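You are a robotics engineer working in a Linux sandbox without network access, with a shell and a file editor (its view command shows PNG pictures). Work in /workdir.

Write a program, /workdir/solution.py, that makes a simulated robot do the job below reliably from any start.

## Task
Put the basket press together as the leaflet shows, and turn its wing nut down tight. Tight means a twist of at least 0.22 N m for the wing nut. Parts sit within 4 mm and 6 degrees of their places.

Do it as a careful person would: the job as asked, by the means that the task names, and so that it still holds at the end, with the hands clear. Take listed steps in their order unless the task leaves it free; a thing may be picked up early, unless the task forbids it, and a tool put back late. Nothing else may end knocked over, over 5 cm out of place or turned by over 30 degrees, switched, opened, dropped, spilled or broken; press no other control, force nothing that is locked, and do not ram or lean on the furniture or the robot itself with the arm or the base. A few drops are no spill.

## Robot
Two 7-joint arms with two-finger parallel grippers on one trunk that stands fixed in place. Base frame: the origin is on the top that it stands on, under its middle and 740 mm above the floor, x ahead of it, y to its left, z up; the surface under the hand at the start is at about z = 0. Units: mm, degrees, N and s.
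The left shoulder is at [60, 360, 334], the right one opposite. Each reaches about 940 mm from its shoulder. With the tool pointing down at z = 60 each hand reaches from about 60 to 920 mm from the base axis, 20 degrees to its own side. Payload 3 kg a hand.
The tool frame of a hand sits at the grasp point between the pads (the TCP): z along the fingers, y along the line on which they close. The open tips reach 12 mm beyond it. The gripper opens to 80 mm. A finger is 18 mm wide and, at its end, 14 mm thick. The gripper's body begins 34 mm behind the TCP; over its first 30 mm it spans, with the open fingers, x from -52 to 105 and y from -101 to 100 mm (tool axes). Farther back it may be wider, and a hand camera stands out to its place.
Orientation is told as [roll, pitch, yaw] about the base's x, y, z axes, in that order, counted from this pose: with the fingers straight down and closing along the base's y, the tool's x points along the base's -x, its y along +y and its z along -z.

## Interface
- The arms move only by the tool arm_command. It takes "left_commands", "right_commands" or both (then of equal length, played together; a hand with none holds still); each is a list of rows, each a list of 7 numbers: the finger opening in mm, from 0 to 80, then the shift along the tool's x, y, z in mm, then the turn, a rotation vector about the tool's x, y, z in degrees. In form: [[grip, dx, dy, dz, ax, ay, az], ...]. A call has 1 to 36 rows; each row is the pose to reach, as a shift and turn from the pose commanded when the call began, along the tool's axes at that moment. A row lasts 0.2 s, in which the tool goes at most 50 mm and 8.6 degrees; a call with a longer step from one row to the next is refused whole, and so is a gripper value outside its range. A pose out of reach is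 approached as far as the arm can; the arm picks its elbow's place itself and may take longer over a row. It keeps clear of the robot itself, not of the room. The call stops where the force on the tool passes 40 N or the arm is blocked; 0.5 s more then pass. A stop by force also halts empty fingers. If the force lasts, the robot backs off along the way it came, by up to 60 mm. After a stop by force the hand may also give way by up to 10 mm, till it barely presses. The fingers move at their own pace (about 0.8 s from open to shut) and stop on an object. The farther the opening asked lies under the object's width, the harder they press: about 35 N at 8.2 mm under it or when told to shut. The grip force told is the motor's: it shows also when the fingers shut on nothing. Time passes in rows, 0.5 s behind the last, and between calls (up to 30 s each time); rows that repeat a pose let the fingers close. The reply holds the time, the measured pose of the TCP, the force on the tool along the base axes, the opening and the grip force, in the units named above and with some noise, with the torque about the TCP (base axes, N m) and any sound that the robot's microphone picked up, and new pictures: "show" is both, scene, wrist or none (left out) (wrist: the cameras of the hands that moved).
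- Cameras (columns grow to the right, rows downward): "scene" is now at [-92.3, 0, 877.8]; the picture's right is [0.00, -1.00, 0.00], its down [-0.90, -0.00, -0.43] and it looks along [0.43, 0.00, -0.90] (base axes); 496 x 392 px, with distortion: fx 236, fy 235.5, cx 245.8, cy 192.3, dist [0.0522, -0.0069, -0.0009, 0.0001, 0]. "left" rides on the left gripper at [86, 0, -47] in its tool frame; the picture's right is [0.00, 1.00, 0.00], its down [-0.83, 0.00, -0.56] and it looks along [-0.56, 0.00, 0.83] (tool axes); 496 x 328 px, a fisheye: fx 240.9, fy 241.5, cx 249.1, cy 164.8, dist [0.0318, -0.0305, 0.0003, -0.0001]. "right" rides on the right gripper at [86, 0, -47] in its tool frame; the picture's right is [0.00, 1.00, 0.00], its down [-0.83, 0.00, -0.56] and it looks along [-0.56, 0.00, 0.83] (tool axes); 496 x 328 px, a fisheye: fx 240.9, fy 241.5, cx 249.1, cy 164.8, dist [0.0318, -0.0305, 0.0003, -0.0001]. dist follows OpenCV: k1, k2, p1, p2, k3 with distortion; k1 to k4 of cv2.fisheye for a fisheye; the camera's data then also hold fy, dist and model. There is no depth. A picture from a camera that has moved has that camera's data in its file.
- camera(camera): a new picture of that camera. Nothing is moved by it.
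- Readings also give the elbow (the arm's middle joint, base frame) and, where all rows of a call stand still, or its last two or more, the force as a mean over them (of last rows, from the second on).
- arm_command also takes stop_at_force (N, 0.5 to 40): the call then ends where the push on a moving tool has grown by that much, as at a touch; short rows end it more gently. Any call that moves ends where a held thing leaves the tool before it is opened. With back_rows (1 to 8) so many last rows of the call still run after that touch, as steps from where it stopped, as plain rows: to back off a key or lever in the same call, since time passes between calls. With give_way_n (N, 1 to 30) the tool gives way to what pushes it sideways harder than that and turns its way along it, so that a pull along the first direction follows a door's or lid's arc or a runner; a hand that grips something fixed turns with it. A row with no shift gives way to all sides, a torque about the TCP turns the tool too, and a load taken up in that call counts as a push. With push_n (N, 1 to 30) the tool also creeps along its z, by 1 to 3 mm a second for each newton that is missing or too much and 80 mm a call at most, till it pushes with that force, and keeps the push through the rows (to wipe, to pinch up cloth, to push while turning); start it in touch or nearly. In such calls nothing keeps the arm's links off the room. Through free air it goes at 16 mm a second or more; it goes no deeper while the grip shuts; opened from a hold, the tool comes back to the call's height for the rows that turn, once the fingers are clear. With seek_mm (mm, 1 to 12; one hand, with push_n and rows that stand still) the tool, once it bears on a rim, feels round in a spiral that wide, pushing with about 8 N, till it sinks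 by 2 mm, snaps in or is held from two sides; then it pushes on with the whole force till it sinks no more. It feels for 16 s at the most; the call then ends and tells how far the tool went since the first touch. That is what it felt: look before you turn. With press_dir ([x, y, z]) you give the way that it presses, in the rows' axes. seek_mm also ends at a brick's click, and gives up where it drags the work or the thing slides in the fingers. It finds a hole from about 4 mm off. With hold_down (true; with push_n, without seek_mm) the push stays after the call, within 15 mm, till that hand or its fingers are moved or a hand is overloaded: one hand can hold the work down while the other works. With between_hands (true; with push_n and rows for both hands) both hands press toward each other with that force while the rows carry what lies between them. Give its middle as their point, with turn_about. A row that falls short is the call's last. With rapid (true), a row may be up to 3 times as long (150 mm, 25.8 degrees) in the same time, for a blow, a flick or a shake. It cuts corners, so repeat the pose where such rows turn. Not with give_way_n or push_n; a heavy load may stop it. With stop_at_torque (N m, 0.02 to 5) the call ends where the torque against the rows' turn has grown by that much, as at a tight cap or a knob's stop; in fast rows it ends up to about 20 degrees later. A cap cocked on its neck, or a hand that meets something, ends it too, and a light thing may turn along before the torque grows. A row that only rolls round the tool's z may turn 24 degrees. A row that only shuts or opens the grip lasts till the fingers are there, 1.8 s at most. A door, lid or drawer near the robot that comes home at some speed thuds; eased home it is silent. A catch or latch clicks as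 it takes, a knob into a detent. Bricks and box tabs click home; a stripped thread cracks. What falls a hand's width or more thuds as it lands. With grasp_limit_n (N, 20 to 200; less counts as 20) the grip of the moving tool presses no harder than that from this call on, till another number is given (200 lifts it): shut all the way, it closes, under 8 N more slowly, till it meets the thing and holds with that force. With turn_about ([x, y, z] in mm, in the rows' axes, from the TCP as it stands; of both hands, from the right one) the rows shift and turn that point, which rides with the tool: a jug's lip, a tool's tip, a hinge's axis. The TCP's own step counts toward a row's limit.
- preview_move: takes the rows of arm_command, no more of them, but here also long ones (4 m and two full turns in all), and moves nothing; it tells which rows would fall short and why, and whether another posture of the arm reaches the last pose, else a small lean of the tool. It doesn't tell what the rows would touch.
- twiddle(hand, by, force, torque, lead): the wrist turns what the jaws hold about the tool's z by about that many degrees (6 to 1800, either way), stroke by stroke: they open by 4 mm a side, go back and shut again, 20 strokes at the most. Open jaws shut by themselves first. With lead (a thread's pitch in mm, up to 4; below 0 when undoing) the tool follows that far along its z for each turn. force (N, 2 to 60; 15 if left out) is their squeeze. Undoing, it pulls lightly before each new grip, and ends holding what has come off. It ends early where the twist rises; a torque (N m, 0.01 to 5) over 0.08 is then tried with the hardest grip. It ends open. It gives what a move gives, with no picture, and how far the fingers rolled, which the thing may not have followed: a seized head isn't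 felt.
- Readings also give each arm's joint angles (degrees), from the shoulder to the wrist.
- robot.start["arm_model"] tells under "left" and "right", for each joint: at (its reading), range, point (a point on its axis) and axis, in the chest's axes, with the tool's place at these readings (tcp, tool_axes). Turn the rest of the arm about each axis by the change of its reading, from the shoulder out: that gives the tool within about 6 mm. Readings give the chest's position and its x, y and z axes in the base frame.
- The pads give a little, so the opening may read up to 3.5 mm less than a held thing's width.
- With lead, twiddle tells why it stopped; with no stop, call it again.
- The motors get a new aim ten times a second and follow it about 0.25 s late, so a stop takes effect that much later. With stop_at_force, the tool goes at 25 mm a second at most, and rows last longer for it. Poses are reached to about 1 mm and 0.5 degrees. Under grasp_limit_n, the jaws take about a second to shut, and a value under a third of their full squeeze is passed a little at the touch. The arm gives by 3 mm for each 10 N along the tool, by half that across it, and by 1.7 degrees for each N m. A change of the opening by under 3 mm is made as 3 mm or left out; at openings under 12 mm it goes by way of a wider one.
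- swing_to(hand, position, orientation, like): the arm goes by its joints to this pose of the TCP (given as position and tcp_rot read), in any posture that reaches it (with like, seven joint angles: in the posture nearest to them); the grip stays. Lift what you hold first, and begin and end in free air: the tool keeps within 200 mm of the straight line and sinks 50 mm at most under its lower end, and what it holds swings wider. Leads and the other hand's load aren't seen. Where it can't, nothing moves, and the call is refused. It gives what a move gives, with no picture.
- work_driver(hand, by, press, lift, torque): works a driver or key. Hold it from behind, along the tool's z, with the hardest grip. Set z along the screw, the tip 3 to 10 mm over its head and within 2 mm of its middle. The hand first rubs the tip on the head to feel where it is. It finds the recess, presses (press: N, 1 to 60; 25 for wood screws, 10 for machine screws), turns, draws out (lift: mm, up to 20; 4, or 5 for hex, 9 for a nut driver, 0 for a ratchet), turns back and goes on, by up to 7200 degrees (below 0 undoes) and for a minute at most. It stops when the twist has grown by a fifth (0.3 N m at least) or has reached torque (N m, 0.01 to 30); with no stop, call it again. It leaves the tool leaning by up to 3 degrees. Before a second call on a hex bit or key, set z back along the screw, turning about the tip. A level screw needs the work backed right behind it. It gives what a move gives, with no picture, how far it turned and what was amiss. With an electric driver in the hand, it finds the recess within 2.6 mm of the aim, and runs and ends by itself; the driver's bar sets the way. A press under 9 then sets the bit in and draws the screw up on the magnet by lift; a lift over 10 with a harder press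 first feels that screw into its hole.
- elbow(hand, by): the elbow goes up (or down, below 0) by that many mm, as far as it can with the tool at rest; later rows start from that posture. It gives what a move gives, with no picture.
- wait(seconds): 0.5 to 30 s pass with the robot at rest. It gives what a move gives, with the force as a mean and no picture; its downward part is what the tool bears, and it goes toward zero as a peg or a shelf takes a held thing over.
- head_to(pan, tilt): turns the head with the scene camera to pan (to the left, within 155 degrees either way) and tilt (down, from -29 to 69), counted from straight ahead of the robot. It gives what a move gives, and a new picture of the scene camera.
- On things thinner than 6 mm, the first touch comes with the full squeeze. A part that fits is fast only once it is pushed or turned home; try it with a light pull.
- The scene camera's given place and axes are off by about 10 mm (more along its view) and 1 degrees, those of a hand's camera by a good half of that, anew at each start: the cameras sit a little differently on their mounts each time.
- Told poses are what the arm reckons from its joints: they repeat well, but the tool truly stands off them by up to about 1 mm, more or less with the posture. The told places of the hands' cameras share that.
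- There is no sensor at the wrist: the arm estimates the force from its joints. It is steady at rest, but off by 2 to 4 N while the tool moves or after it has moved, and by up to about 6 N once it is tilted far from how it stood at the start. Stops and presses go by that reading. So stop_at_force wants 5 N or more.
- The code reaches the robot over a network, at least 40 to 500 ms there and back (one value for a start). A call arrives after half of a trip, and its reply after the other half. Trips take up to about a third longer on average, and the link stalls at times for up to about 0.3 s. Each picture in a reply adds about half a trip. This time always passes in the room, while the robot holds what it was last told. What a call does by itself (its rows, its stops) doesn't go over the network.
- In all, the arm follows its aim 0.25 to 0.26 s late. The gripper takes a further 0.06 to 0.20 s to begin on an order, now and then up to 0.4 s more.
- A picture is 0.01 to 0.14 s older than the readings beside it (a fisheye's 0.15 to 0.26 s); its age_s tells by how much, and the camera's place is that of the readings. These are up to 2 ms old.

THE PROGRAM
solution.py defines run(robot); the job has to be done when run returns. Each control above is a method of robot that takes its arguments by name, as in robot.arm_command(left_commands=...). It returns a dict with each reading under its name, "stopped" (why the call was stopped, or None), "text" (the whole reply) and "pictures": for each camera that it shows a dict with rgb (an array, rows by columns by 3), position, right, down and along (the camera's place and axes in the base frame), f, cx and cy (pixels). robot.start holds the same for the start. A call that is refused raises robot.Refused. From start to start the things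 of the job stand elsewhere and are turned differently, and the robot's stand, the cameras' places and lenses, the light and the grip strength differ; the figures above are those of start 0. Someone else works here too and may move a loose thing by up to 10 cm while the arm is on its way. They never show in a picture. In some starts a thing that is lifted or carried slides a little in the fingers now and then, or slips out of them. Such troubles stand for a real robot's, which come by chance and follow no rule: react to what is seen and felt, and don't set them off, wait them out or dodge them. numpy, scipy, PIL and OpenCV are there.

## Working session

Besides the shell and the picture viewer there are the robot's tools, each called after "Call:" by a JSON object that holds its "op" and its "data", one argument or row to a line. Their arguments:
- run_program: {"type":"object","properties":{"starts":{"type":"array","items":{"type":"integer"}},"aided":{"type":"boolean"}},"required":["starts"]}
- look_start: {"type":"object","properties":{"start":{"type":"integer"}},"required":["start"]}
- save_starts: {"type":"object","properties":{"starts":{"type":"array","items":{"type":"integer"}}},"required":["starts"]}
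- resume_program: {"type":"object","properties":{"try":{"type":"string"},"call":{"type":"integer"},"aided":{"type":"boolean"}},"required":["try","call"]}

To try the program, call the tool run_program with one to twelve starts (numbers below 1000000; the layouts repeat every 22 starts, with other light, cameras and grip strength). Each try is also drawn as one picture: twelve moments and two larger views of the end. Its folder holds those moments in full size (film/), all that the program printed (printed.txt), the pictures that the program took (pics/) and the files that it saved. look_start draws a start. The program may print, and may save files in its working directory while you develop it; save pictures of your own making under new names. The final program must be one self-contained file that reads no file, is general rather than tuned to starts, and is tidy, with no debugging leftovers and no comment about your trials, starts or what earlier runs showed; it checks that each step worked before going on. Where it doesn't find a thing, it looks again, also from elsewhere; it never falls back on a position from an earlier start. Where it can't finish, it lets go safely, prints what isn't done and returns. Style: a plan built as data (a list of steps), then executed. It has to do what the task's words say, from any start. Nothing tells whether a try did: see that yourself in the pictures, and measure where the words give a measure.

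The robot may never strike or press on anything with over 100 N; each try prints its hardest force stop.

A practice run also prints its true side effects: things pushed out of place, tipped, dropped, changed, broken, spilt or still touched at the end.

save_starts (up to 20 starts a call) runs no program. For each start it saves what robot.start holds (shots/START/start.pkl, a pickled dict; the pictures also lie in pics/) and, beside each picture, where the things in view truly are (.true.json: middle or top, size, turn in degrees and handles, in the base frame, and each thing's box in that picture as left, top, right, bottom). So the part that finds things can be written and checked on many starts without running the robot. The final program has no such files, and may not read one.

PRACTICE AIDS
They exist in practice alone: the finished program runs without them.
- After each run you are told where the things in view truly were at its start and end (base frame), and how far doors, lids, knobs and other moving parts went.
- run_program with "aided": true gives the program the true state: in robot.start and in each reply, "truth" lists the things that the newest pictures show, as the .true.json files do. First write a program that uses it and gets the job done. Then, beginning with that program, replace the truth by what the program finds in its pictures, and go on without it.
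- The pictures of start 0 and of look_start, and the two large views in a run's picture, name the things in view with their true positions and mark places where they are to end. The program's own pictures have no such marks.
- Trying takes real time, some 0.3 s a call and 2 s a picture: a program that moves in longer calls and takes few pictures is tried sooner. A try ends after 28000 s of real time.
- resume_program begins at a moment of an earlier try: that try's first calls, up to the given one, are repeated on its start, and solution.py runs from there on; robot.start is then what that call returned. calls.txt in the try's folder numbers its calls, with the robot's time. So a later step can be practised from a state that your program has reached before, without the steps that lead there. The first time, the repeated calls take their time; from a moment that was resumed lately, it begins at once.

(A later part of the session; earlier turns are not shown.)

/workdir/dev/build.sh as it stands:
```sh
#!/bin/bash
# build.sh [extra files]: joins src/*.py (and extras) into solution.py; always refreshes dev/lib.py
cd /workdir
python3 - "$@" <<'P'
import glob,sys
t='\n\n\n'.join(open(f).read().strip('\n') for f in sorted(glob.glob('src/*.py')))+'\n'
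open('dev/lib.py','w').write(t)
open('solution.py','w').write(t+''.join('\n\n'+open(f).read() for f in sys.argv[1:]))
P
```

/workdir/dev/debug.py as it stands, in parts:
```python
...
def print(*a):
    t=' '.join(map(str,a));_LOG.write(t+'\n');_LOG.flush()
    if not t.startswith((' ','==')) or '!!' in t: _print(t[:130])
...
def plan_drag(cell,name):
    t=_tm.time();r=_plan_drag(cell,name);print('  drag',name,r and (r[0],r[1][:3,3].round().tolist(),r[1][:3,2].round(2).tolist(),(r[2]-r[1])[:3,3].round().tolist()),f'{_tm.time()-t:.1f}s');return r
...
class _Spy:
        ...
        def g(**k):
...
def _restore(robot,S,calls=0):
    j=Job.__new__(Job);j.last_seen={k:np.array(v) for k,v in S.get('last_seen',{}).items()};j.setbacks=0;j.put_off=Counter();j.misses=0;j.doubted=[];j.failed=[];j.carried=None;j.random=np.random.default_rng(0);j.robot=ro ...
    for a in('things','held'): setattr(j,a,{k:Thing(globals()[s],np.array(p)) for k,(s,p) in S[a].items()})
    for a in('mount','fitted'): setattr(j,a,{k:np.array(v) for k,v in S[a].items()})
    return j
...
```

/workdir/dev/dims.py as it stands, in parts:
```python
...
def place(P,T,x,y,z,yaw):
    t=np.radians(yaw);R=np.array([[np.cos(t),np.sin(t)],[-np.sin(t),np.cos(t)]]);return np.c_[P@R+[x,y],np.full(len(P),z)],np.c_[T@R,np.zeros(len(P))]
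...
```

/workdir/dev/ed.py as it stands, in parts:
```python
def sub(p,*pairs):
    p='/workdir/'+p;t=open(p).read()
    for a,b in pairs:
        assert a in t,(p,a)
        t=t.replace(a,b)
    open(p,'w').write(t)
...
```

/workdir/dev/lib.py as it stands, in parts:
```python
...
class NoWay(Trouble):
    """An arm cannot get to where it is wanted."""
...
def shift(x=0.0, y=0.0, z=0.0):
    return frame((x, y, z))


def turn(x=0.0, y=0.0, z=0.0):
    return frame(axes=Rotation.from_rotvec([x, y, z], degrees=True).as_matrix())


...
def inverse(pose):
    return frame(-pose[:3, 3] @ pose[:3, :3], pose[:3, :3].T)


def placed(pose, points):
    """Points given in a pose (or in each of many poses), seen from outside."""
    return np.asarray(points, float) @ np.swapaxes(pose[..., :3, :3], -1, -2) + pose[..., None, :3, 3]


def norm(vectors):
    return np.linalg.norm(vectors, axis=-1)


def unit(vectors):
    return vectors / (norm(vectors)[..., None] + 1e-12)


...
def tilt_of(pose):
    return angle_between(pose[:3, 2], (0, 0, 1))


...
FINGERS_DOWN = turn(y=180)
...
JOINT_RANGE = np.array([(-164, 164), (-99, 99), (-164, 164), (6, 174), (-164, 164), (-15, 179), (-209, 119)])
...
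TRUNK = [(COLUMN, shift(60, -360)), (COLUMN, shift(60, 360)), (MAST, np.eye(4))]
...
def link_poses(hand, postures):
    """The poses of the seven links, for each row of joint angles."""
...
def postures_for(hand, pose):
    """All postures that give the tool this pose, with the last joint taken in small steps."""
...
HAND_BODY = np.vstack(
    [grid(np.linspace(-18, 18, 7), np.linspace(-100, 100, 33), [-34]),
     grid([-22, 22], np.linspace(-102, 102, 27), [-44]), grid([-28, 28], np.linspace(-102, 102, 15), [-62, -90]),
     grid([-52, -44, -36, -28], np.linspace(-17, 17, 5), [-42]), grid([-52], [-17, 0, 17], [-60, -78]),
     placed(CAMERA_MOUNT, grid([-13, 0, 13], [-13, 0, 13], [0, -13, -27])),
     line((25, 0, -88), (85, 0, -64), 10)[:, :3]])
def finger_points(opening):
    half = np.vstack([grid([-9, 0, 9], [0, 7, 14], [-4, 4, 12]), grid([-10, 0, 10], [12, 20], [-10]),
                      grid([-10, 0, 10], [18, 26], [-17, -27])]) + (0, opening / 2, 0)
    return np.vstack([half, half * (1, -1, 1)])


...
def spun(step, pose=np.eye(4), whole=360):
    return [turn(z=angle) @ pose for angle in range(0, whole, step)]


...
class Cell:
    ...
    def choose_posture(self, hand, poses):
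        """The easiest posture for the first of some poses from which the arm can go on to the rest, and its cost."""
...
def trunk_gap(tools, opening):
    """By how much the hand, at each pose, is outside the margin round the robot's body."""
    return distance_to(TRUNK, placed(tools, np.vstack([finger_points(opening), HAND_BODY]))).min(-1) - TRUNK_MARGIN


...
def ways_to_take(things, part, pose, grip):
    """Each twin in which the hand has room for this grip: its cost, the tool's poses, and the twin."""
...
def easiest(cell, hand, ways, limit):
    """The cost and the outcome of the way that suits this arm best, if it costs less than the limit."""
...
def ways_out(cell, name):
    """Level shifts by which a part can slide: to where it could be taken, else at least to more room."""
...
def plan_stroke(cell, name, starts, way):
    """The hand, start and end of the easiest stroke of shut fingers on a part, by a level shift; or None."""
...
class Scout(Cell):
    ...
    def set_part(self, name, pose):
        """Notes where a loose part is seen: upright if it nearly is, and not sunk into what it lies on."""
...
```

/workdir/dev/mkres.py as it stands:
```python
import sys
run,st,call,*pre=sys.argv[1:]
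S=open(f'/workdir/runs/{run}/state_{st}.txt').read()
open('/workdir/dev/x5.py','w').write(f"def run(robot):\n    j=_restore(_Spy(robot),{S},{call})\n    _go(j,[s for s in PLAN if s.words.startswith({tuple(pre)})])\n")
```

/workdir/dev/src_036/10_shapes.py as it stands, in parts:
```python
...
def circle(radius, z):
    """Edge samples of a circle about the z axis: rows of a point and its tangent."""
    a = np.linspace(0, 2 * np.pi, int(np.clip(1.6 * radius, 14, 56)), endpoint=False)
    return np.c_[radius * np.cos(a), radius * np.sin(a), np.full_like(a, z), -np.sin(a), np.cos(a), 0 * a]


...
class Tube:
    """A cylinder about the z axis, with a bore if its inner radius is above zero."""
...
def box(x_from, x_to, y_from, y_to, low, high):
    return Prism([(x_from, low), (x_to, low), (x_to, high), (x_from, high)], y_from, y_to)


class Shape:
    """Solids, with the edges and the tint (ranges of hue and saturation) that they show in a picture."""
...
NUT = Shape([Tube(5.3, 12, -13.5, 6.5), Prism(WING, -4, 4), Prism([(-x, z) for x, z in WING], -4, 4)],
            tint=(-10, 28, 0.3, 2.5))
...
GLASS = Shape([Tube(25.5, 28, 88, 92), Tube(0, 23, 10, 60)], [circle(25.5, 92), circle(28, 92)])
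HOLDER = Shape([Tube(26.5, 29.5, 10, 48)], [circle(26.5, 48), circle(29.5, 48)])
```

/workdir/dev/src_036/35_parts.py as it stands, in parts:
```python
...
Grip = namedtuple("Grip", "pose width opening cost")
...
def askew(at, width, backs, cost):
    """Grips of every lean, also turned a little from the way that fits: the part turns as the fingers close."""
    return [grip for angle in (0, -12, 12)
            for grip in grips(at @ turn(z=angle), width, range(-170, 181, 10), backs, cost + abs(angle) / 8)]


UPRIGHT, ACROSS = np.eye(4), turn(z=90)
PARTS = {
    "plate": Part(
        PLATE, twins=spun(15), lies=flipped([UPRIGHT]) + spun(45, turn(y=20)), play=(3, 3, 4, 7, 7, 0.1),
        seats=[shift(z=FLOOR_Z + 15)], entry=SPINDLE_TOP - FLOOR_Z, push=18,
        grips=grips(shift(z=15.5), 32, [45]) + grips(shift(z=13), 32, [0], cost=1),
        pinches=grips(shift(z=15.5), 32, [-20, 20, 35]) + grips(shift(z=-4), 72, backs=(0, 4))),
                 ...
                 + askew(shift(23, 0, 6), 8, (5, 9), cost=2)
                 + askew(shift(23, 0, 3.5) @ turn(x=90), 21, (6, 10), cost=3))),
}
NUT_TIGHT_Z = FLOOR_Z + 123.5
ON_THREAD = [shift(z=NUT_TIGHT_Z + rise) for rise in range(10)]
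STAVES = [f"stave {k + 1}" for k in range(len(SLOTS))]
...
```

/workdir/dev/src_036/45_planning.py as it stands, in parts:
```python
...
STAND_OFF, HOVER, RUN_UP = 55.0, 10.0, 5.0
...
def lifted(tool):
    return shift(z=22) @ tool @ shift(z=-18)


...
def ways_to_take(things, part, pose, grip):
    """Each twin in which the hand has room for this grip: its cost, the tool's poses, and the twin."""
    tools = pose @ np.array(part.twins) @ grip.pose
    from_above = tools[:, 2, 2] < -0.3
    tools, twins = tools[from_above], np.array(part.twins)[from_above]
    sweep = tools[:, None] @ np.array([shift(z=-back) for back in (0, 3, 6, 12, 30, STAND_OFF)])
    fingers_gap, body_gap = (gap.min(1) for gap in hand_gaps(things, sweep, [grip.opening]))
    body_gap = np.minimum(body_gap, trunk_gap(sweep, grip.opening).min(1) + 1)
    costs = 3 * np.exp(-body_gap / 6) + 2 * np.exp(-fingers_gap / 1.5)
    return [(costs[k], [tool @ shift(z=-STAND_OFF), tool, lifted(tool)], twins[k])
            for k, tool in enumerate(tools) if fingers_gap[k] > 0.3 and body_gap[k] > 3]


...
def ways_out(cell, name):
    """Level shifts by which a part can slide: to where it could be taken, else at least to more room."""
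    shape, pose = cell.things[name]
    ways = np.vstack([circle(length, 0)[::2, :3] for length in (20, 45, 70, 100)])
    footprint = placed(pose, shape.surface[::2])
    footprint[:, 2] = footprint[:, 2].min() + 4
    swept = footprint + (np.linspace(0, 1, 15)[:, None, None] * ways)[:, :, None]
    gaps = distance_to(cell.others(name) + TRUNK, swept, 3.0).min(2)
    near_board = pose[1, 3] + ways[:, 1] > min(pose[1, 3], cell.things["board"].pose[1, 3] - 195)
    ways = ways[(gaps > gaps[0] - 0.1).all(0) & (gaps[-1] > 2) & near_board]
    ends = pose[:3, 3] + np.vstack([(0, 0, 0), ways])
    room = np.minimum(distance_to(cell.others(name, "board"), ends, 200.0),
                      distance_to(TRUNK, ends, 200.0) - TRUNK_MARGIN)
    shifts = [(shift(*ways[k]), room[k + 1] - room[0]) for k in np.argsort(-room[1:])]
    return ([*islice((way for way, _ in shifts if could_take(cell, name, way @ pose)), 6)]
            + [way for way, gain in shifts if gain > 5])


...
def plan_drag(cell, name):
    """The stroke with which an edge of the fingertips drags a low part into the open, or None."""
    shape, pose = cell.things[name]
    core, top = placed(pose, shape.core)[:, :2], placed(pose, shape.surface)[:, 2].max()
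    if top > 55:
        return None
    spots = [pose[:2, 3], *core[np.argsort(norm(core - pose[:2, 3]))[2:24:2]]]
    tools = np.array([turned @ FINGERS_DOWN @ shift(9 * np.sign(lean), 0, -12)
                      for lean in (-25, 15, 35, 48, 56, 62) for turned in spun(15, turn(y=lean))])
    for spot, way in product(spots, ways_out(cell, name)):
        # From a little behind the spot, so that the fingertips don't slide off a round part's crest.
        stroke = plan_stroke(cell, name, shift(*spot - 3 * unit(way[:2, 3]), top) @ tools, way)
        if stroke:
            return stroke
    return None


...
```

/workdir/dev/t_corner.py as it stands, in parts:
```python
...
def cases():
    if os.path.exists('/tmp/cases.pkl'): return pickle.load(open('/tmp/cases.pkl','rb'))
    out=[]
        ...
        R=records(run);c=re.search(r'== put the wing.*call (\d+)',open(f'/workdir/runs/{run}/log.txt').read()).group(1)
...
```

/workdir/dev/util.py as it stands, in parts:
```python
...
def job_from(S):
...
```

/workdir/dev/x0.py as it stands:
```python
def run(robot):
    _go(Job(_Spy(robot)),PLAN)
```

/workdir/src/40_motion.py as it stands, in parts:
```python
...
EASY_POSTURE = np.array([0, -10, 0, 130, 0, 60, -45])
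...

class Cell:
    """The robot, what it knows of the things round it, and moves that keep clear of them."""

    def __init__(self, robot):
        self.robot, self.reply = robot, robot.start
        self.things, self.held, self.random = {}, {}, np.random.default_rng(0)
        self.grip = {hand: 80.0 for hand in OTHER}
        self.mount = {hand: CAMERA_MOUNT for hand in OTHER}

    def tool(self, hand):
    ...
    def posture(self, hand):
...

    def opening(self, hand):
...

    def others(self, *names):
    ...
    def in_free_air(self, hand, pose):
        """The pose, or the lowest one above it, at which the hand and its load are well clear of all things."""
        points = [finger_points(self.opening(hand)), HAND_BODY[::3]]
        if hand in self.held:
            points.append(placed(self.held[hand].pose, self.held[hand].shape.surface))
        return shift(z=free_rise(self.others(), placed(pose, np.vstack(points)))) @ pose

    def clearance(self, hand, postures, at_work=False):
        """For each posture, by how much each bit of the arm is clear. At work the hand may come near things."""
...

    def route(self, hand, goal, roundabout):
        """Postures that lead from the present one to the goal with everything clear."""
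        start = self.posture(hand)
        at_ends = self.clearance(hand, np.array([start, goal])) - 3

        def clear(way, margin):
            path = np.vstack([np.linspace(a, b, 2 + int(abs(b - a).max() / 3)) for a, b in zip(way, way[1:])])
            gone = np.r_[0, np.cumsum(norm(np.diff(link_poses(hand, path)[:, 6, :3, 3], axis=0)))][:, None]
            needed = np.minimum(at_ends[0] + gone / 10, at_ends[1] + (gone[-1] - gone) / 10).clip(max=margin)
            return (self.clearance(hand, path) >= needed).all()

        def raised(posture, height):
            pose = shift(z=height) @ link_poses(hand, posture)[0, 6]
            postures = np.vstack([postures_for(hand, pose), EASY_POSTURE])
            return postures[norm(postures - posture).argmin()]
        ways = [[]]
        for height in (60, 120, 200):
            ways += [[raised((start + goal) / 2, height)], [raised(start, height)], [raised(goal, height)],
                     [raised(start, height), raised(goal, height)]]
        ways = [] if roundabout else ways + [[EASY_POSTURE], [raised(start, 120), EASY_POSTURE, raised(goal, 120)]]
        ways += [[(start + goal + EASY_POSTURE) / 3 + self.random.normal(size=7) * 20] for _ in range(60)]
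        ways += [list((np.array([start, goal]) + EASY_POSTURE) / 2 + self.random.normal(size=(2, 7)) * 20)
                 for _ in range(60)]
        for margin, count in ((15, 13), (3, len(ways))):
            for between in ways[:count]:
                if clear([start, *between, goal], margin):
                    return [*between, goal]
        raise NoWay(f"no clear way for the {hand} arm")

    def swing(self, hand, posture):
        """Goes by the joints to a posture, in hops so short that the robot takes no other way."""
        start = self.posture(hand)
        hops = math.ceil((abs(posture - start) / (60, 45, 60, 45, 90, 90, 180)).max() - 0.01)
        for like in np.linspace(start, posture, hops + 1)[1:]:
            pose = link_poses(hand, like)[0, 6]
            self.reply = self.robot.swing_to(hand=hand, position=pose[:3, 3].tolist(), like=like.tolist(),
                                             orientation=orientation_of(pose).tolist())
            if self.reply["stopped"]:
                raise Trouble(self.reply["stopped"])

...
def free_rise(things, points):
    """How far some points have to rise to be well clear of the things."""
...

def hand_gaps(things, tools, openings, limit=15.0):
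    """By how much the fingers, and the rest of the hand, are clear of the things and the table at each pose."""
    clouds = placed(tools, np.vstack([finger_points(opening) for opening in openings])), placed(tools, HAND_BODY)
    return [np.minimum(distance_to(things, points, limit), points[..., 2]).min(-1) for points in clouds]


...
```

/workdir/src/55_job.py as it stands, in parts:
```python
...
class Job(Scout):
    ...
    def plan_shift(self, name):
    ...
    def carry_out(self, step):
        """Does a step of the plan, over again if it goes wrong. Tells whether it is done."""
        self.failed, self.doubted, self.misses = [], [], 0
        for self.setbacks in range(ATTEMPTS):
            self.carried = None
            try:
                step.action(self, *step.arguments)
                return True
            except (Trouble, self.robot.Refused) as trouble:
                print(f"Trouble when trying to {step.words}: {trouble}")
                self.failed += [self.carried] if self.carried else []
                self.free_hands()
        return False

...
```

View /tmp/m1.png

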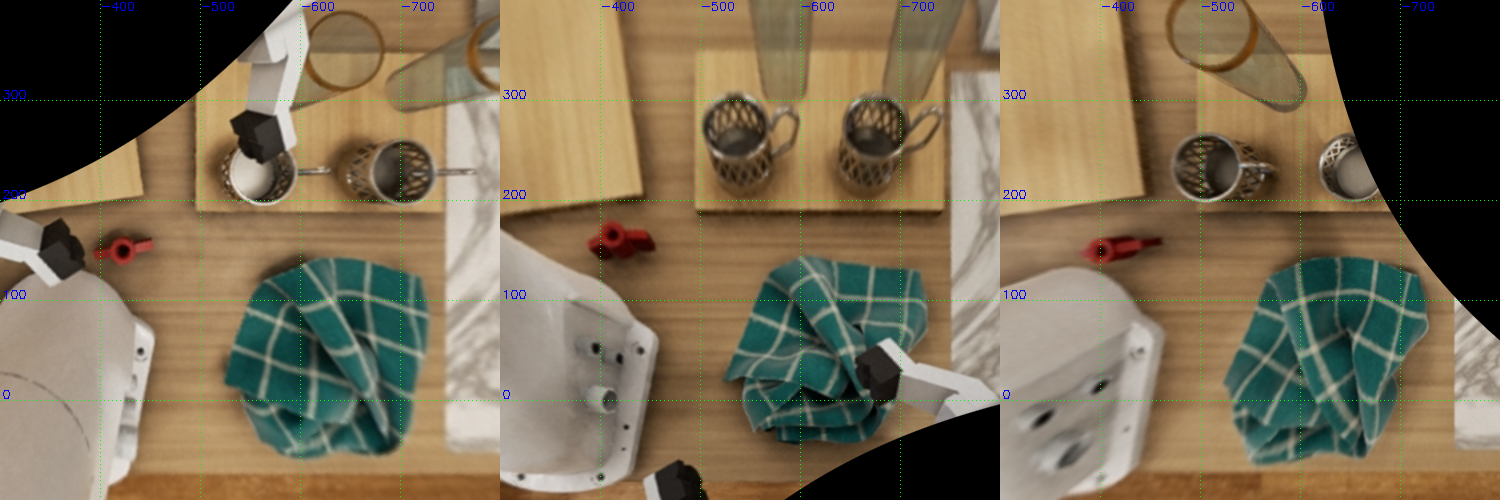

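```bash
cd /workdir && export PYTHONPATH=$PYTHONPATH:/workdir/dev OMP_NUM_THREADS=1 && python3 - <<'E'
from ed import *
sub('src/10_shapes.py',
("HOLDER = Shape([Tube(26.5, 29.5, 10, 48)], [circle(26.5, 48), circle(29.5, 48)])",
 "HOLDER = Shape([Tube(26.5, 29.5, 10, 48), box(-38, 38, -50, 50, 0, 10)], [circle(26.5, 48), circle(29.5, 48)])"))
sub('src/35_parts.py',
('''UPRIGHT, ACROSS = np.eye(4), turn(z=90)
''','''def nips(at, width, headings=(0, -12, 12, 180, 168, 192)):
    """Flat grips with no more than the pads' lower corners, for a part in a tight spot."""
    return [Grip(at @ turn(z=heading) @ turn(y=lean) @ FINGERS_DOWN @ shift(9, 0, -12), width, width + 10, 8)
            for heading in headings for lean in (44, 50, 53, 56)]


UPRIGHT, ACROSS = np.eye(4), turn(z=90)
'''),
("""                 + askew(shift(23, 0, 3.5) @ turn(x=90), 21, (6, 10), cost=3))),
""","""                 + askew(shift(23, 0, 3.5) @ turn(x=90), 21, (6, 10), cost=3)
                 + nips(shift(0, 4.7, -8) @ ACROSS @ turn(y=90), 23) + nips(shift(z=6) @ ACROSS, 58, (0, -12, 12))
                 + nips(shift(z=-8) @ turn(y=180), 24, range(0, 180, 12)))),
"""))
between('src/40_motion.py','    def route(self','    def swing(self','''    def route(self, hand, goal, roundabout):
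        """Postures that lead from the present one to the goal with everything clear."""
        start = self.posture(hand)
        ends = np.array([start, goal])
        at_ends, places = self.clearance(hand, ends) - 3, link_poses(hand, ends)[:, 6, :3, 3]

        def clear(way, margin=3):
            path = np.vstack([np.linspace(a, b, 2 + int(abs(b - a).max() / 3)) for a, b in zip(way, way[1:])])
            gone = norm(link_poses(hand, path)[:, None, 6, :3, 3] - places)
            return (self.clearance(hand, path) >= (at_ends + gone[..., None] / 10).min(1).clip(max=margin)).all()

        def raised(posture, height):
            pose = shift(z=height) @ link_poses(hand, posture)[0, 6]
            postures = np.vstack([postures_for(hand, pose), EASY_POSTURE])
            return postures[norm(postures - posture).argmin()]
        ways = [[]]
        for height in (60, 120, 200):
            ways += [[raised((start + goal) / 2, height)], [raised(start, height)], [raised(goal, height)],
                     [raised(start, height), raised(goal, height)]]
        ways = [] if roundabout else ways + [[EASY_POSTURE], [raised(start, 120), EASY_POSTURE, raised(goal, 120)]]
        ways += [[(start + goal + EASY_POSTURE) / 3 + self.random.normal(size=7) * 20] for _ in range(60)]
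        for margin, count in ((15, 13), (3, len(ways))):
            for between in ways[:count]:
                if clear([start, *between, goal], margin):
                    return [*between, goal]
        return shortened(explore(start, goal, clear, self.random), clear)

''')
sub('src/40_motion.py',
('''class Cell:
''','''def explore(start, goal, clear, random):
    """A clear way between two postures, found by growing a random tree of ways from each till they meet."""
    def nearest(tree, posture):
        return min(tree, key=lambda way: norm(way[-1] - posture))
    trees = [[start]], [[goal]]
    for side in (0, 1) * 800:
        aim = ((trees[side][0][0] + EASY_POSTURE) / 2 + 30 * random.normal(size=7)).clip(*JOINT_RANGE.T)
        way = nearest(trees[side], aim)
        step = way[-1] + (aim - way[-1]) * random.uniform(0.1, 0.7)
        if clear([way[-1], step]):
            trees[side].append([*way, step])
            there, back = (nearest(tree, step) for tree in trees)
            if clear([there[-1], back[-1]]):
                return there + back[::-1]
    raise NoWay("the arm has no clear way")


def shortened(way, clear):
    """The postures of a way after its first, less those that can be left out."""
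    reach = max(k for k in range(len(way)) if k < 2 or clear([way[0], way[k]]))
    return [way[reach], *shortened(way[reach:], clear)] if reach else []


class Cell:
'''),
('''        points = [finger_points(self.opening(hand)), HAND_BODY[::3]]
        if hand in self.held:
            points.append(placed(self.held[hand].pose, self.held[hand].shape.surface))
        return shift(z=free_rise(self.others(), placed(pose, np.vstack(points)))) @ pose
''','''        load = [placed(self.held[hand].pose, self.held[hand].shape.surface)] if hand in self.held else []
        return clear_above(self.others(), pose, self.opening(hand), load)
'''),
('''def hand_gaps(things''','''def clear_above(things, tool, opening, load=()):
    points = np.vstack([finger_points(opening), HAND_BODY[::3], *load])
    return shift(z=free_rise(things, placed(tool, points))) @ tool


def hand_gaps(things'''))
sub('src/45_planning.py',
("""    return [(costs[k], [tool @ shift(z=-STAND_OFF), tool, lifted(tool)], twins[k])
""","""    return [(costs[k], [clear_above(things, sweep[k, -1], grip.opening), sweep[k, -1], tool, lifted(tool)], twins[k])
"""),
("""    shifts = [(shift(*ways[k]), room[k + 1] - room[0]) for k in np.argsort(-room[1:])]
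""","""    tipping = (shape is NUT) * abs(np.cross(ways, pose[:3, 0])[:, 2])  # dragged across its wings, the nut falls over
    shifts = [(shift(*ways[k]), room[k + 1] - room[0]) for k in np.argsort(2 * tipping - room[1:])]
"""))
sub('src/55_job.py',
("""                self.failed += [self.carried] if self.carried else []
""","""                if self.carried:
                    self.failed.append(self.carried)
                    self.misses += isinstance(trouble, NoWay)
"""))
sub('dev/util.py',("j.misses=0;","j.misses=0;j.doubted=[];"))
E
dev/build.sh dev/debug.py dev/x5.py; cat > dev/t_route.py <<'E'
from t_corner import *
S=cases()[0][2]
for a,b in (([57.5,41.8,-93.1,173.6,57.7,67.5,-208.7],[-14,16,8,143,20,48,-162]),([-65.7,15.7,-28.3,156.8,28.3,75.6,-2.4],[53,26,-96,172,46,54,-202]),([51.2,70.9,-90.9,173.3,72.0,96.2,-29.9],[56,29,-100,172,47,56,-203]),([51.9,29.2,-91.2,173.6,52.9,54.2,-205.0],[-24,-14,-2,155,-19,85,-16])):
    j=job_from(S);j.things.pop('nut');j.reply['right_joint angles']=a;j.reply['right_gripper_width']=8;t=time.time()
    try: w=np.array(j.route('right',np.array(b,float),False));print(link_poses('right',w)[:,6,:3,3].round().tolist(),round(time.time()-t,1))
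    except NoWay as e: print(e,time.time()-t)
E
python3 dev/t_route.py; cat > dev/t_cases.py <<'E'
from t_corner import *
G=PARTS['nut'].grips+PARTS['nut'].pinches
for run,n,S,P in cases():
    if sys.argv[1:] and str(n) not in sys.argv[1:]: continue
    j=job_from(S);j.things.pop('nut',0);j.set_part('nut',P);out=[];t=time.time()
    for k in range(4):
        c=j.plan_shift('nut')
        if c: out.append(f"sh{c.hand[0]}{tilt_of(c.target):.0f}/w{c.grip.width:.0f}/g{c.grip.cost:.0f}/{c.cost:.0f}");break
        d=plan_drag(j,'nut')
        if not d: out.append('DEAD');break
        w=d[2]@inverse(d[1]);tip=inverse(j.things['nut'].pose)@d[1]@shift(-9,0,12);out.append(f"drag{w[:2,3].round().astype(int).tolist()}@{tip[:3,3].round()}");j.set_part('nut',w@j.things['nut'].pose)
    print(n,P[:3,3].round(),round(tilt_of(P)),P[:2,0],*out,f'{time.time()-t:.0f}s',flush=True)
E
timeout 500 python3 dev/t_cases.py 99 98 93 101 102 4 7 19
```

```text
[[232.0, -592.0, 193.0], [273.0, -579.0, 181.0], [434.0, -358.0, 66.0]] 1.0
[[154.0, -513.0, 119.0], [166.0, -506.0, 76.0]] 1.5
[[77.0, -649.0, 225.0], [166.0, -515.0, 85.0]] 1.1
[[34.0, -575.0, 122.0], [134.0, -498.0, 240.0], [239.0, -518.0, 213.0]] 2.9
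99 [ 167. -393.   11.] 91 [ 0.08 -0.97] drag[-30, -63]@[ 0. 12. -2.] drag[20, 0]@[ 0. 12.  8.] shr91/w23/g8/13 52s
101 [ 157. -416.   13.] 141 [-0.21  0.98] drag[0, -20]@[  3. -11. -14.] drag[0, -20]@[  3. -11. -14.] drag[18, 8]@[ -0. -14. -12.] DEAD 158s
102 [ 153. -424.   15.] 180 [-0.18  0.98] shr180/w24/g8/12 9s
4 [ 140. -449.   16.] 142 [-0.16  0.99] drag[-8, -18]@[  3.  12. -13.] drag[18, -8]@[  2.   9. -16.] shr142/w24/g8/13 113s
7 [ 150. -450.   17.] 180 [-0.12  0.99] shr180/w24/g8/11 11s
19 [ 149. -469.   11.] 177 [-0.32  0.95] shr177/w24/g8/12 15s
98 [ 171. -363.   11.] 89 [ 0.35 -0.91] drag[16, -68]@[ 7. 11. -4.] shr89/w23/g8/12 47s
93 [ 170. -397.   13.] 2 [0.06 1.  ] drag[0, 100]@[-3. -0. 14.] shr0/w8/g4/9 35s
```

```bash
cd /workdir && export PYTHONPATH=$PYTHONPATH:/workdir/dev OMP_NUM_THREADS=1 && cat > /tmp/d.py <<'E'
from t_corner import *
run,n,S,P=cases()[0]
j=job_from(S);j.things.pop('nut',0);j.set_part('nut',P);P=j.things['nut'].pose;part=PARTS['nut']
print([w[:2,3].round().tolist() for w in ways_out(j,'nut')])
tools = np.array([turned @ FINGERS_DOWN @ shift(9 * np.sign(lean), 0, -12) for lean in (-25, 15, 35, 48, 56, 62) for turned in spun(15, turn(y=lean))])
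core=placed(P,NUT.core)[:,:2];top=placed(P,NUT.surface)[:,2].max()
spots=[P[:2,3],*core[np.argsort(norm(core-P[:2,3]))[2:24:2]]];print([(s-P[:2,3]).round().tolist() for s in spots])
for d in ((0,-20),(8,-18),(14,-14),(0,-45),(8,-44),(15,-42),(0,-70),(-16,-68),(16,-68),(-30,-63),(0,-100),(-22,-97),(0,100),(-22,97),(-10,130),(-16,140)):
    Q=shift(*d)@P;things=j.others('nut')+[(NUT,Q)]
    ws=[(g,w) for g in part.grips+part.pinches for w in ways_to_take(things,part,Q,g)]
    c=sorted((round(float(easiest(j,'right',[w],30)[0]),1),g.width,g.cost) for g,w in ws[::1+len(ws)//40])
    st=[int(plan_stroke(j,'nut',shift(*s-3*unit(np.array(d,float)),top)@tools,shift(*d)) is not None) for s in spots[:5]]
    print(d,len(ws),c[:3],st,flush=True)
E
python3 /tmp/d.py
```

```text
[[10.0, -44.0], [-0.0, -45.0], [-0.0, -70.0], [16.0, -68.0], [8.0, -18.0], [14.0, -14.0], [10.0, -44.0], [-0.0, -45.0], [-0.0, -70.0], [-0.0, -20.0], [16.0, -68.0], [8.0, -18.0], [-0.0, -100.0], [14.0, -14.0], [-10.0, -44.0], [-16.0, -68.0], [-22.0, -97.0], [-30.0, -63.0], [-43.0, -90.0], [-62.0, -78.0]]
[[0.0, 0.0], [5.0, -0.0], [-5.0, 2.0], [-3.0, -6.0], [1.0, 7.0], [4.0, -7.0], [9.0, -1.0], [7.0, 9.0], [-5.0, 10.0], [11.0, 5.0], [11.0, -7.0], [6.0, -14.0]]
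(0, -20) 0 [] [0, 1, 0, 0, 0]
(8, -18) 1 [(3.5, 23, 8)] [0, 1, 0, 0, 0]
(14, -14) 2 [(3.4, 23, 8), (3.6, 23, 8)] [0, 0, 0, 0, 0]
(0, -45) 4 [(3.8, 23, 8), (30.0, 21, 3.0), (30.0, 21, 4.0)] [0, 0, 0, 0, 0]
(8, -44) 6 [(3.5, 23, 8), (3.5, 23, 8), (3.6, 23, 8)] [0, 0, 0, 0, 0]
(15, -42) 4 [(3.0, 23, 8), (3.4, 23, 8), (3.5, 23, 8)] [0, 0, 0, 0, 0]
(0, -70) 10 [(3.9, 23, 8), (4.2, 23, 8), (4.6, 23, 8)] [0, 0, 0, 0, 0]
(-16, -68) 4 [(3.9, 23, 8), (11.5, 21, 5.5), (30.0, 21, 3.0)] [0, 0, 0, 0, 0]
(16, -68) 11 [(3.4, 23, 8), (3.4, 23, 8), (3.5, 23, 8)] [0, 0, 0, 0, 0]
(-30, -63) 2 [(30.0, 21, 4.0), (30.0, 21, 5.5)] [1, 0, 0, 0, 0]
(0, -100) 2 [(30.0, 21, 4.0), (30.0, 21, 4.0)] [0, 0, 0, 0, 0]
(-22, -97) 7 [(7.2, 23, 8), (30.0, 21, 3.0), (30.0, 21, 3.0)] [0, 0, 0, 0, 0]
(0, 100) 6 [(3.0, 23, 8), (3.1, 23, 8), (3.4, 23, 8)] [1, 1, 0, 0, 0]
(-22, 97) 0 [] [0, 0, 0, 0, 0]
(-10, 130) 6 [(2.9, 23, 8), (2.9, 23, 8), (3.1, 23, 8)] [0, 1, 0, 0, 0]
(-16, 140) 5 [(2.9, 23, 8), (3.0, 23, 8), (3.5, 23, 8)] [0, 1, 0, 0, 0]
```

```bash
cd /workdir && export PYTHONPATH=$PYTHONPATH:/workdir/dev OMP_NUM_THREADS=1 && python3 - <<'E'
from ed import *
sub('src/45_planning.py',
("for lean in (-25, 15, 35, 48, 56, 62) for","for lean in (-25, 15, 35, 46, 52, 56, 60) for"),
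("""    for spot, way in product(spots, ways_out(cell, name)):
""","""    ranked = product(enumerate(spots), enumerate(ways_out(cell, name)))
    for (_, spot), (_, way) in sorted(ranked, key=lambda pair: 2 * pair[0][0] + pair[1][0]):
"""))
E
dev/build.sh dev/debug.py dev/x5.py; timeout 560 python3 dev/t_cases.py 99 98 93 101 4 95 100 111
```

```text
99 [ 167. -393.   11.] 91 [ 0.08 -0.97] drag[8, -18]@[ 0. 12. -4.] shr91/w23/g8/12 16s
101 [ 157. -416.   13.] 141 [-0.21  0.98] drag[8, -18]@[ -5. -10. -15.] drag[8, -18]@[  3. -12. -14.] drag[-55, -44]@[  1.  -9. -16.] DEAD 134s
4 [ 140. -449.   16.] 142 [-0.16  0.99] drag[0, -45]@[ -4.  11. -14.] shr142/w24/g8/12 56s
98 [ 171. -363.   11.] 89 [ 0.35 -0.91] drag[16, -68]@[ 7. 11. -4.] shr89/w23/g8/12 29s
93 [ 170. -397.   13.] 2 [0.06 1.  ] drag[0, 100]@[-3. -0. 13.] shr0/w8/g4/9 25s
95 [ 167. -394.    9.] 89 [ 0.08 -0.97] drag[-43, -90]@[ 5. 11. -0.] shr89/w23/g8/13 32s
100 [ 170. -393.   11.] 89 [ 0.13 -0.95] drag[8, -18]@[ 0. 12.  1.] drag[0, -45]@[ 0. 12. -0.] shr89/w23/g8/13 61s
111 [ 182. -420.   12.] 91 [ 0.13 -0.96] shr91/w23/g8/13 5s
```

```bash
cd /workdir && export PYTHONPATH=$PYTHONPATH:/workdir/dev OMP_NUM_THREADS=1 && cat > /tmp/d.py <<'E'
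from t_corner import *
run,n,S,P=cases()[0]
j=job_from(S);j.things.pop('nut',0);j.set_part('nut',P);P=j.things['nut'].pose;part=PARTS['nut'];top=placed(P,NUT.surface)[:,2].max();print(top)
way=shift(0,-20)
for dx in (0,5,9):
 for lean in (50,53,56,59):
  out=[]
  for h in (165,180,195,210):
    st=shift(P[0,3]+dx,P[1,3]+3,top)@turn(z=h+180)@turn(y=lean)@FINGERS_DOWN@shift(9,0,-12)
    path=np.array([shift(z=25)@st,st,way@st]);f,b=hand_gaps(j.others('nut'),path,[0]);t=trunk_gap(path,0)
    q=postures_for('right',st);c=j.clearance('right',q,True);k=c.min(1).argmax()
    out.append(f"h{h} b{b.min():.0f} t{t.min():.0f} c{j.choose_posture('right',list(path))[1]:.1f} a{c[k].min():.0f}/{c[k].argmin()}")
  print(dx,lean,' | '.join(out),st[:3,2])
E
python3 /tmp/d.py
```

```text
24.099606893506355
0 50 h165 b7 t-12 cinf a20/41 | h180 b4 t-14 cinf a20/41 | h195 b15 t-14 cinf a20/41 | h210 b15 t-16 cinf a20/41 [-0.66 -0.38 -0.64]
0 53 h165 b4 t-6 cinf a20/41 | h180 b3 t-8 cinf a20/41 | h195 b12 t-9 cinf a20/41 | h210 b12 t-13 cinf a20/41 [-0.69 -0.4  -0.6 ]
0 56 h165 b3 t0 c0.9 a20/41 | h180 b3 t-3 cinf a20/41 | h195 b9 t-5 cinf a20/41 | h210 b9 t-11 cinf a20/41 [-0.72 -0.41 -0.56]
0 59 h165 b3 t1 c0.9 a20/41 | h180 b3 t-2 cinf a20/41 | h195 b5 t-5 cinf a20/41 | h210 b5 t-8 cinf a20/41 [-0.74 -0.43 -0.52]
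5 50 h165 b8 t-7 cinf a20/41 | h180 b3 t-9 cinf a20/41 | h195 b15 t-10 cinf a20/41 | h210 b15 t-11 cinf a20/41 [-0.66 -0.38 -0.64]
5 53 h165 b5 t-1 cinf a20/41 | h180 b3 t-3 cinf a20/41 | h195 b12 t-4 cinf a20/41 | h210 b12 t-9 cinf a20/41 [-0.69 -0.4  -0.6 ]
5 56 h165 b3 t5 c0.9 a20/41 | h180 b3 t2 c0.9 a20/41 | h195 b9 t-0 cinf a20/41 | h210 b9 t-6 cinf a20/41 [-0.72 -0.41 -0.56]
5 59 h165 b2 t6 c0.9 a20/41 | h180 b3 t3 c0.9 a20/41 | h195 b5 t0 c0.9 a20/41 | h210 b5 t-4 cinf a20/41 [-0.74 -0.43 -0.52]
9 50 h165 b6 t-3 cinf a20/41 | h180 b3 t-5 cinf a20/41 | h195 b15 t-6 cinf a20/41 | h210 b15 t-8 cinf a20/41 [-0.66 -0.38 -0.64]
9 53 h165 b4 t3 c1.0 a20/41 | h180 b3 t1 c1.0 a20/41 | h195 b12 t-1 cinf a20/41 | h210 b12 t-5 cinf a20/41 [-0.69 -0.4  -0.6 ]
9 56 h165 b2 t9 c0.9 a20/41 | h180 b3 t6 c0.9 a20/41 | h195 b9 t3 c1.0 a20/41 | h210 b9 t-3 cinf a20/41 [-0.72 -0.41 -0.56]
9 59 h165 b1 t10 c0.8 a20/41 | h180 b3 t7 c0.9 a20/41 | h195 b5 t4 c0.9 a20/41 | h210 b5 t-0 cinf a20/41 [-0.74 -0.43 -0.52]
```

```bash
cd /workdir && export PYTHONPATH=$PYTHONPATH:/workdir/dev OMP_NUM_THREADS=1 && python3 - <<'E'
from ed import *
sub('src/45_planning.py',
("""    core, top = placed(pose, shape.core)[:, :2], placed(pose, shape.surface)[:, 2].max()
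    if top > 55:
        return None
    spots = [pose[:2, 3], *core[np.argsort(norm(core - pose[:2, 3]))[2:24:2]]]
""","""    core, surface = placed(pose, shape.core)[:, :2], placed(pose, shape.surface)
    top = surface[:, 2].max()
    if top > 55:
        return None
    crest = surface[surface[:, 2] > top - 3, :2].mean(0)
    outward = unit(min((crest - place[:2, 3] for _, place in TRUNK), key=norm))
    spots = [crest + step * outward for step in (0, 3, 6)] + [*core[np.argsort(norm(core - crest))[2:24:3]]]
"""))
E
dev/build.sh dev/debug.py dev/x5.py; timeout 560 python3 dev/t_cases.py 99 98 93 101 4 95 100
```

```text
99 [ 167. -393.   11.] 91 [ 0.08 -0.97] drag[8, -18]@[11. 10.  1.] shr91/w23/g8/12 20s
101 [ 157. -416.   13.] 141 [-0.21  0.98] drag[8, -18]@[  2. -10. -15.] drag[8, -18]@[  4. -11. -14.] drag[-55, -44]@[  2.  -9. -16.] DEAD 179s
4 [ 140. -449.   16.] 142 [-0.16  0.99] drag[0, -45]@[ -1.  14. -12.] shr142/w24/g8/12 69s
98 [ 171. -363.   11.] 89 [ 0.35 -0.91] drag[-22, 97]@[18.  8.  3.] shr89/w23/g8/12 32s
93 [ 170. -397.   13.] 2 [0.06 1.  ] drag[0, 100]@[-3. -0. 13.] shr0/w8/g4/9 30s
95 [ 167. -394.    9.] 89 [ 0.08 -0.97] drag[-16, -68]@[13. 10. -4.] shr89/w23/g8/12 41s
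100 [ 170. -393.   11.] 89 [ 0.13 -0.95] drag[10, -44]@[15.  8. -1.] shr89/w23/g8/13 44s
```

```bash
cd /workdir && export PYTHONPATH=$PYTHONPATH:/workdir/dev OMP_NUM_THREADS=1 && python3 - <<'E'
from ed import *
between('src/45_planning.py','    core, surface = placed(pose, shape.core)','    tools = np.array([turned @ FINGERS_DOWN',
"""    middle, core, top = pose[:2, 3], placed(pose, shape.core)[:, :2], placed(pose, shape.surface)[:, 2].max()
    if top > 55:
        return None
    outward = unit(min((middle - place[:2, 3] for _, place in TRUNK), key=norm))
    spots = [middle + step * outward for step in (3, 0, 6, 9)] + [*core[np.argsort(norm(core - middle))[2:24:3]]]
""")
E
python3 dev/mkres.py 037_start104 422 422 "put the wing"; dev/build.sh dev/debug.py dev/x5.py; timeout 560 python3 dev/t_cases.py 99 98 93 101 95 100
```

```text
99 [ 167. -393.   11.] 91 [ 0.08 -0.97] drag[8, -18]@[ 2. 12. -5.] shr91/w23/g8/12 24s
101 [ 157. -416.   13.] 141 [-0.21  0.98] drag[8, -18]@[  1. -10. -15.] drag[8, -18]@[  1. -10. -15.] drag[-55, -44]@[ -1.  -8. -17.] DEAD 174s
98 [ 171. -363.   11.] 89 [ 0.35 -0.91] drag[-22, 97]@[ 7. 11. -2.] shr89/w23/g8/12 30s
93 [ 170. -397.   13.] 2 [0.06 1.  ] drag[0, 100]@[-4. -3. 14.] shr0/w8/g4/9 30s
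95 [ 167. -394.    9.] 89 [ 0.08 -0.97] drag[16, -68]@[ 3. 12. -8.] shr89/w23/g8/12 45s
100 [ 170. -393.   11.] 89 [ 0.13 -0.95] drag[8, -18]@[ 2. 12. -2.] drag[0, -45]@[ 2. 12. -3.] shr89/w23/g8/13 72s
```

Call:
{"op": "resume_program", "data": {
  "try": "037_start104",
  "call": 422,
  "aided": true
}}

```text
start 104: the program ran to its end; ended at 1091 s after 105 calls; force stops 0; side effects: none; picture: runs/039_start104/film.png
truly, at the start (base frame, mm): basket press middle [253.0, 2.0, 77.0], turned -120.0 degrees; oak stave middle [430.0, 367.0, 53.0], turned -90.0 degrees; oak stave middle [430.0, 309.0, 53.0], turned -90.0 degrees; oak stave middle [430.0, 251.0, 53.0], turned -90.0 degrees; oak stave middle [430.0, 193.0, 53.0], turned -90.0 degrees; oak stave middle [310.0, 367.0, 53.0], turned -90.0 degrees; oak stave middle [310.0, 309.0, 53.0], turned -90.0 degrees; oak stave middle [310.0, 251.0, 53.0], turned -90.0 degrees; oak stave middle [310.0, 193.0, 53.0], turned -90.0 degrees; pressing plate middle [223.0, -291.0, 25.0], turned 96.0 degrees; steel hoop middle [354.0, -248.0, 17.0], turned 105.0 degrees; pressing block middle [428.0, -404.0, 45.0], turned -68.0 degrees; brass collar middle [312.0, -360.0, 15.0], turned -21.0 degrees; press leaflet middle [610.0, -10.0, 133.0], turned -90.0 degrees; stave board middle [340.0, 280.0, 12.0], turned -90.0 degrees; fittings board middle [332.0, -304.0, 5.0], turned -82.0 degrees
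truly, at the end (base frame, mm): basket press middle [253.0, 2.0, 77.0], turned -120.0 degrees; oak stave middle [250.0, 42.0, 73.0], turned -165.0 degrees; oak stave middle [308.0, 10.0, 73.0], turned -75.0 degrees; oak stave middle [275.0, -48.0, 73.0], turned -165.0 degrees; oak stave middle [217.0, -16.0, 73.0], turned -75.0 degrees; oak stave middle [285.0, 38.0, 73.0], turned -30.0 degrees; oak stave middle [303.0, -26.0, 73.0], turned -120.0 degrees; oak stave middle [240.0, -43.0, 73.0], turned -30.0 degrees; oak stave middle [222.0, 20.0, 73.0], turned -119.0 degrees; pressing plate middle [262.0, -4.0, 45.0], turned 96.0 degrees; steel hoop middle [264.0, -3.0, 111.0], turned 95.0 degrees; pressing block middle [262.0, -3.0, 95.0], turned -8.0 degrees; brass collar middle [263.0, -3.0, 135.0], turned -6.0 degrees; wing nut middle [262.0, -3.0, 162.0], turned 120.0 degrees; gilt-rimmed glass middle [312.0, -585.0, 51.0], turned -90.0 degrees; gilt-rimmed glass middle [312.0, -705.0, 51.0], turned -90.0 degrees
ALL DONE
real 1154s cpu 152s calls 527
```

```bash
cd /workdir && cut -c1-170 runs/039_start104/log.txt | grep -v "plan nut None\|others" | head -36
```

```text
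== put the wing nut on the spindle after call 423 clock 835.6
  #1 inspect NUT 0.66 at [ 166.6 -393.3   10.3] tilt 90.5  err [-1.4 -0.3 -1.7] true tilt 90
  drag nut ('right', [175.0, -395.0, 38.0], [-0.72, 0.41, -0.56], [8.0, -18.0, 0.0]) 11.2s
    c429 r {} p[222.4, -360.5, 78.7] f[-1.1, -3.0, -2.0] t[0.26, -0.1, -0.32] w0.0  
    c432 r {'stop_at_force': 6} p[175.5, -395.0, 37.8] f[-2.4, -2.3, 4.6] t[-0.39, -0.8, -0.24] w0.0 stopped in row 15 (right hand): the force on the tool changed by as m
    c433 r {'stop_at_force': 6} p[175.5, -395.0, 37.8] f[-2.3, -3.3, 4.6] t[-0.25, -0.74, -0.28] w0.0 stopped in row 2 (right hand): the force on the tool changed by as m
    c434 r {'push_n': 7, 'press_dir': [-0.8290375725550416, -0.0, 0.559192903470747]} p[175.4, -395.2, 37.7] f[-3.2, -2.9, 8.7] t[-0.22, -0.69, -0.38] w0.0  
    c435 r {'stop_at_force': 18} p[183.2, -413.4, 37.0] f[-2.1, -1.5, 3.3] t[-0.33, -0.4, -0.04] w0.0  
  #2 inspect NUT 0.69 at [ 168.1 -399.5   11.2] tilt 88.4  err [-1.9  0.5 -0.8] true tilt 90
  drag nut ('right', [174.0, -400.0, 39.0], [-0.72, 0.41, -0.56], [8.0, -18.0, 0.0]) 29.2s
    c443 r {} p[230.0, -380.1, 79.2] f[0.5, -3.0, -1.0] t[0.09, -0.13, -0.33] w0.0  
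    c446 r {'stop_at_force': 6} p[174.8, -400.2, 37.6] f[-2.2, -1.6, 4.2] t[-0.22, -0.64, -0.14] w0.0 stopped in row 15 (right hand): the force on the tool changed by as 
    c447 r {'stop_at_force': 6} p[174.0, -400.0, 37.6] f[-1.8, -1.8, 4.0] t[-0.07, -0.68, -0.22] w0.0 stopped in row 2 (right hand): the force on the tool changed by as m
    c448 r {'push_n': 7, 'press_dir': [-0.8290375725550416, -0.0, 0.559192903470747]} p[174.7, -400.7, 37.5] f[-0.6, -1.2, 7.8] t[-0.37, -0.44, -0.04] w0.0  
    c449 r {'stop_at_force': 18} p[181.9, -418.7, 37.7] f[-3.8, 0.6, 7.5] t[-0.21, -0.33, -0.23] w0.0  
  #3 inspect NUT 0.62 at [ 170.8 -406.5   12.3] tilt 89.2  err [-1.2 -0.5  0.3] true tilt 90
  plan nut (12.9, 'right', 'grip', 995, 'to', [420.0, -360.0, 22.0]) 2.7s
  #4 take NUT 0.63 at [ 170.5 -406.3   12.4] tilt 89.3 d [-0.3 -0.   0.2  0.1  0.1 -0. ] err [-1.5 -0.3  0.4] true tilt 90
    c464 r {'stop_at_force': 8} p[181.1, -409.8, 31.4] f[0.2, -1.1, 0.6] t[0.14, -0.14, -0.26] w33.0  
    c465 r {} p[181.2, -409.7, 31.5] f[0.2, -0.9, 1.0] t[0.14, -0.12, -0.26] w19.6  
    c466 r {'stop_at_force': 14} p[193.9, -411.0, 66.0] f[-0.4, -1.7, -1.6] t[0.08, -0.19, -0.16] w19.6  
  #5 check_hold NUT 0.67 at [ 182.7 -407.4   46.4] tilt 89.4 d [-0.1 -0.5  0.5  0.1  0.1 -0.1] err [-1.3  0.6  0.4] true tilt 90
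  #6 check_hold NUT 0.73 at [ 419.6 -359.1   60.6] tilt 89.9 d [-0.1 -0.5 -0.1  0.3 -0.1 -0.1] err [-1.4 -0.1 -0.4] true tilt 90
    c472 r {'stop_at_force': 6} p[431.0, -364.2, 41.4] f[-2.4, -1.4, 2.7] t[-0.06, -0.51, -0.15] w19.2 stopped in row 15 (right hand): the force on the tool changed by as
  #7 inspect NUT 0.62 at [ 420.1 -360.4   21. ] tilt 92.3  err [-0.9  0.6 -1. ] true tilt 90
  plan nut (11.1, 'right', 'grip', 515, 'to', [240.0, -380.0, 27.0]) 39.8s
  #8 take NUT 0.54 at [ 420.2 -360.3   21.3] tilt 92.2 d [ 0.2 -0.9 -0.  -0.1 -0.  -0.4] err [-0.8  0.7 -0.7] true tilt 90
    c489 r {'stop_at_force': 8} p[412.2, -361.7, 28.4] f[-2.0, 1.6, 3.9] t[-0.3, -0.18, -0.06] w68.0  
    c490 r {} p[412.2, -361.6, 28.4] f[-1.7, 1.6, 4.1] t[-0.29, -0.17, -0.06] w57.2  
    c491 r {'stop_at_force': 14} p[405.5, -363.1, 67.0] f[-0.7, 1.4, -1.2] t[-0.12, -0.21, -0.2] w57.2  
  #9 check_hold NUT 0.52 at [ 413.7 -361.7   59.6] tilt 92.0 d [ 0.2 -1.2 -0.2 -0.2  0.  -0.5] err [-1.3  0.3 -0.4] true tilt 90
  #10 check_hold NUT 0.66 at [ 238.6 -380.2   66.1] tilt 19.6 d [ 0.2 -0.2 -0.4 -0.5 -0.  -0.2] err [-1.4 -0.2  0.1] true tilt 18
    c497 r {'stop_at_force': 6} p[245.2, -380.3, 37.6] f[-1.5, -2.8, 1.6] t[0.05, -0.51, -0.27] w57.2 stopped in row 14 (right hand): the force on the tool changed by as 
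  #11 inspect NUT 0.74 at [ 246.  -383.8   22.7] tilt 1.0  err [-1.   0.2 -1.3] true tilt 0
  plan nut (4.7, 'right', 'grip', 16, 'to', [262.0, -4.0, 161.0]) 2.2s
  #12 take NUT 0.69 at [ 245.9 -383.3   23.4] tilt 0.2 d [-0.4 -0.4 -0.1 -0.2 -0.   0.1] err [-1.1  0.7 -0.6] true tilt 0
```

```bash
cd /workdir && dev/build.sh dev/debug.py dev/x0.py && rm -rf dev/src_040 && cp -r src dev/src_040 && rm -f runs/037_start104/views.pkl && df -h /workdir | tail -1 && awk 'length>120' dev/lib.py | wc -l
```

```text
/dev/vda        252G  7.9G   74G  10% /
0
```

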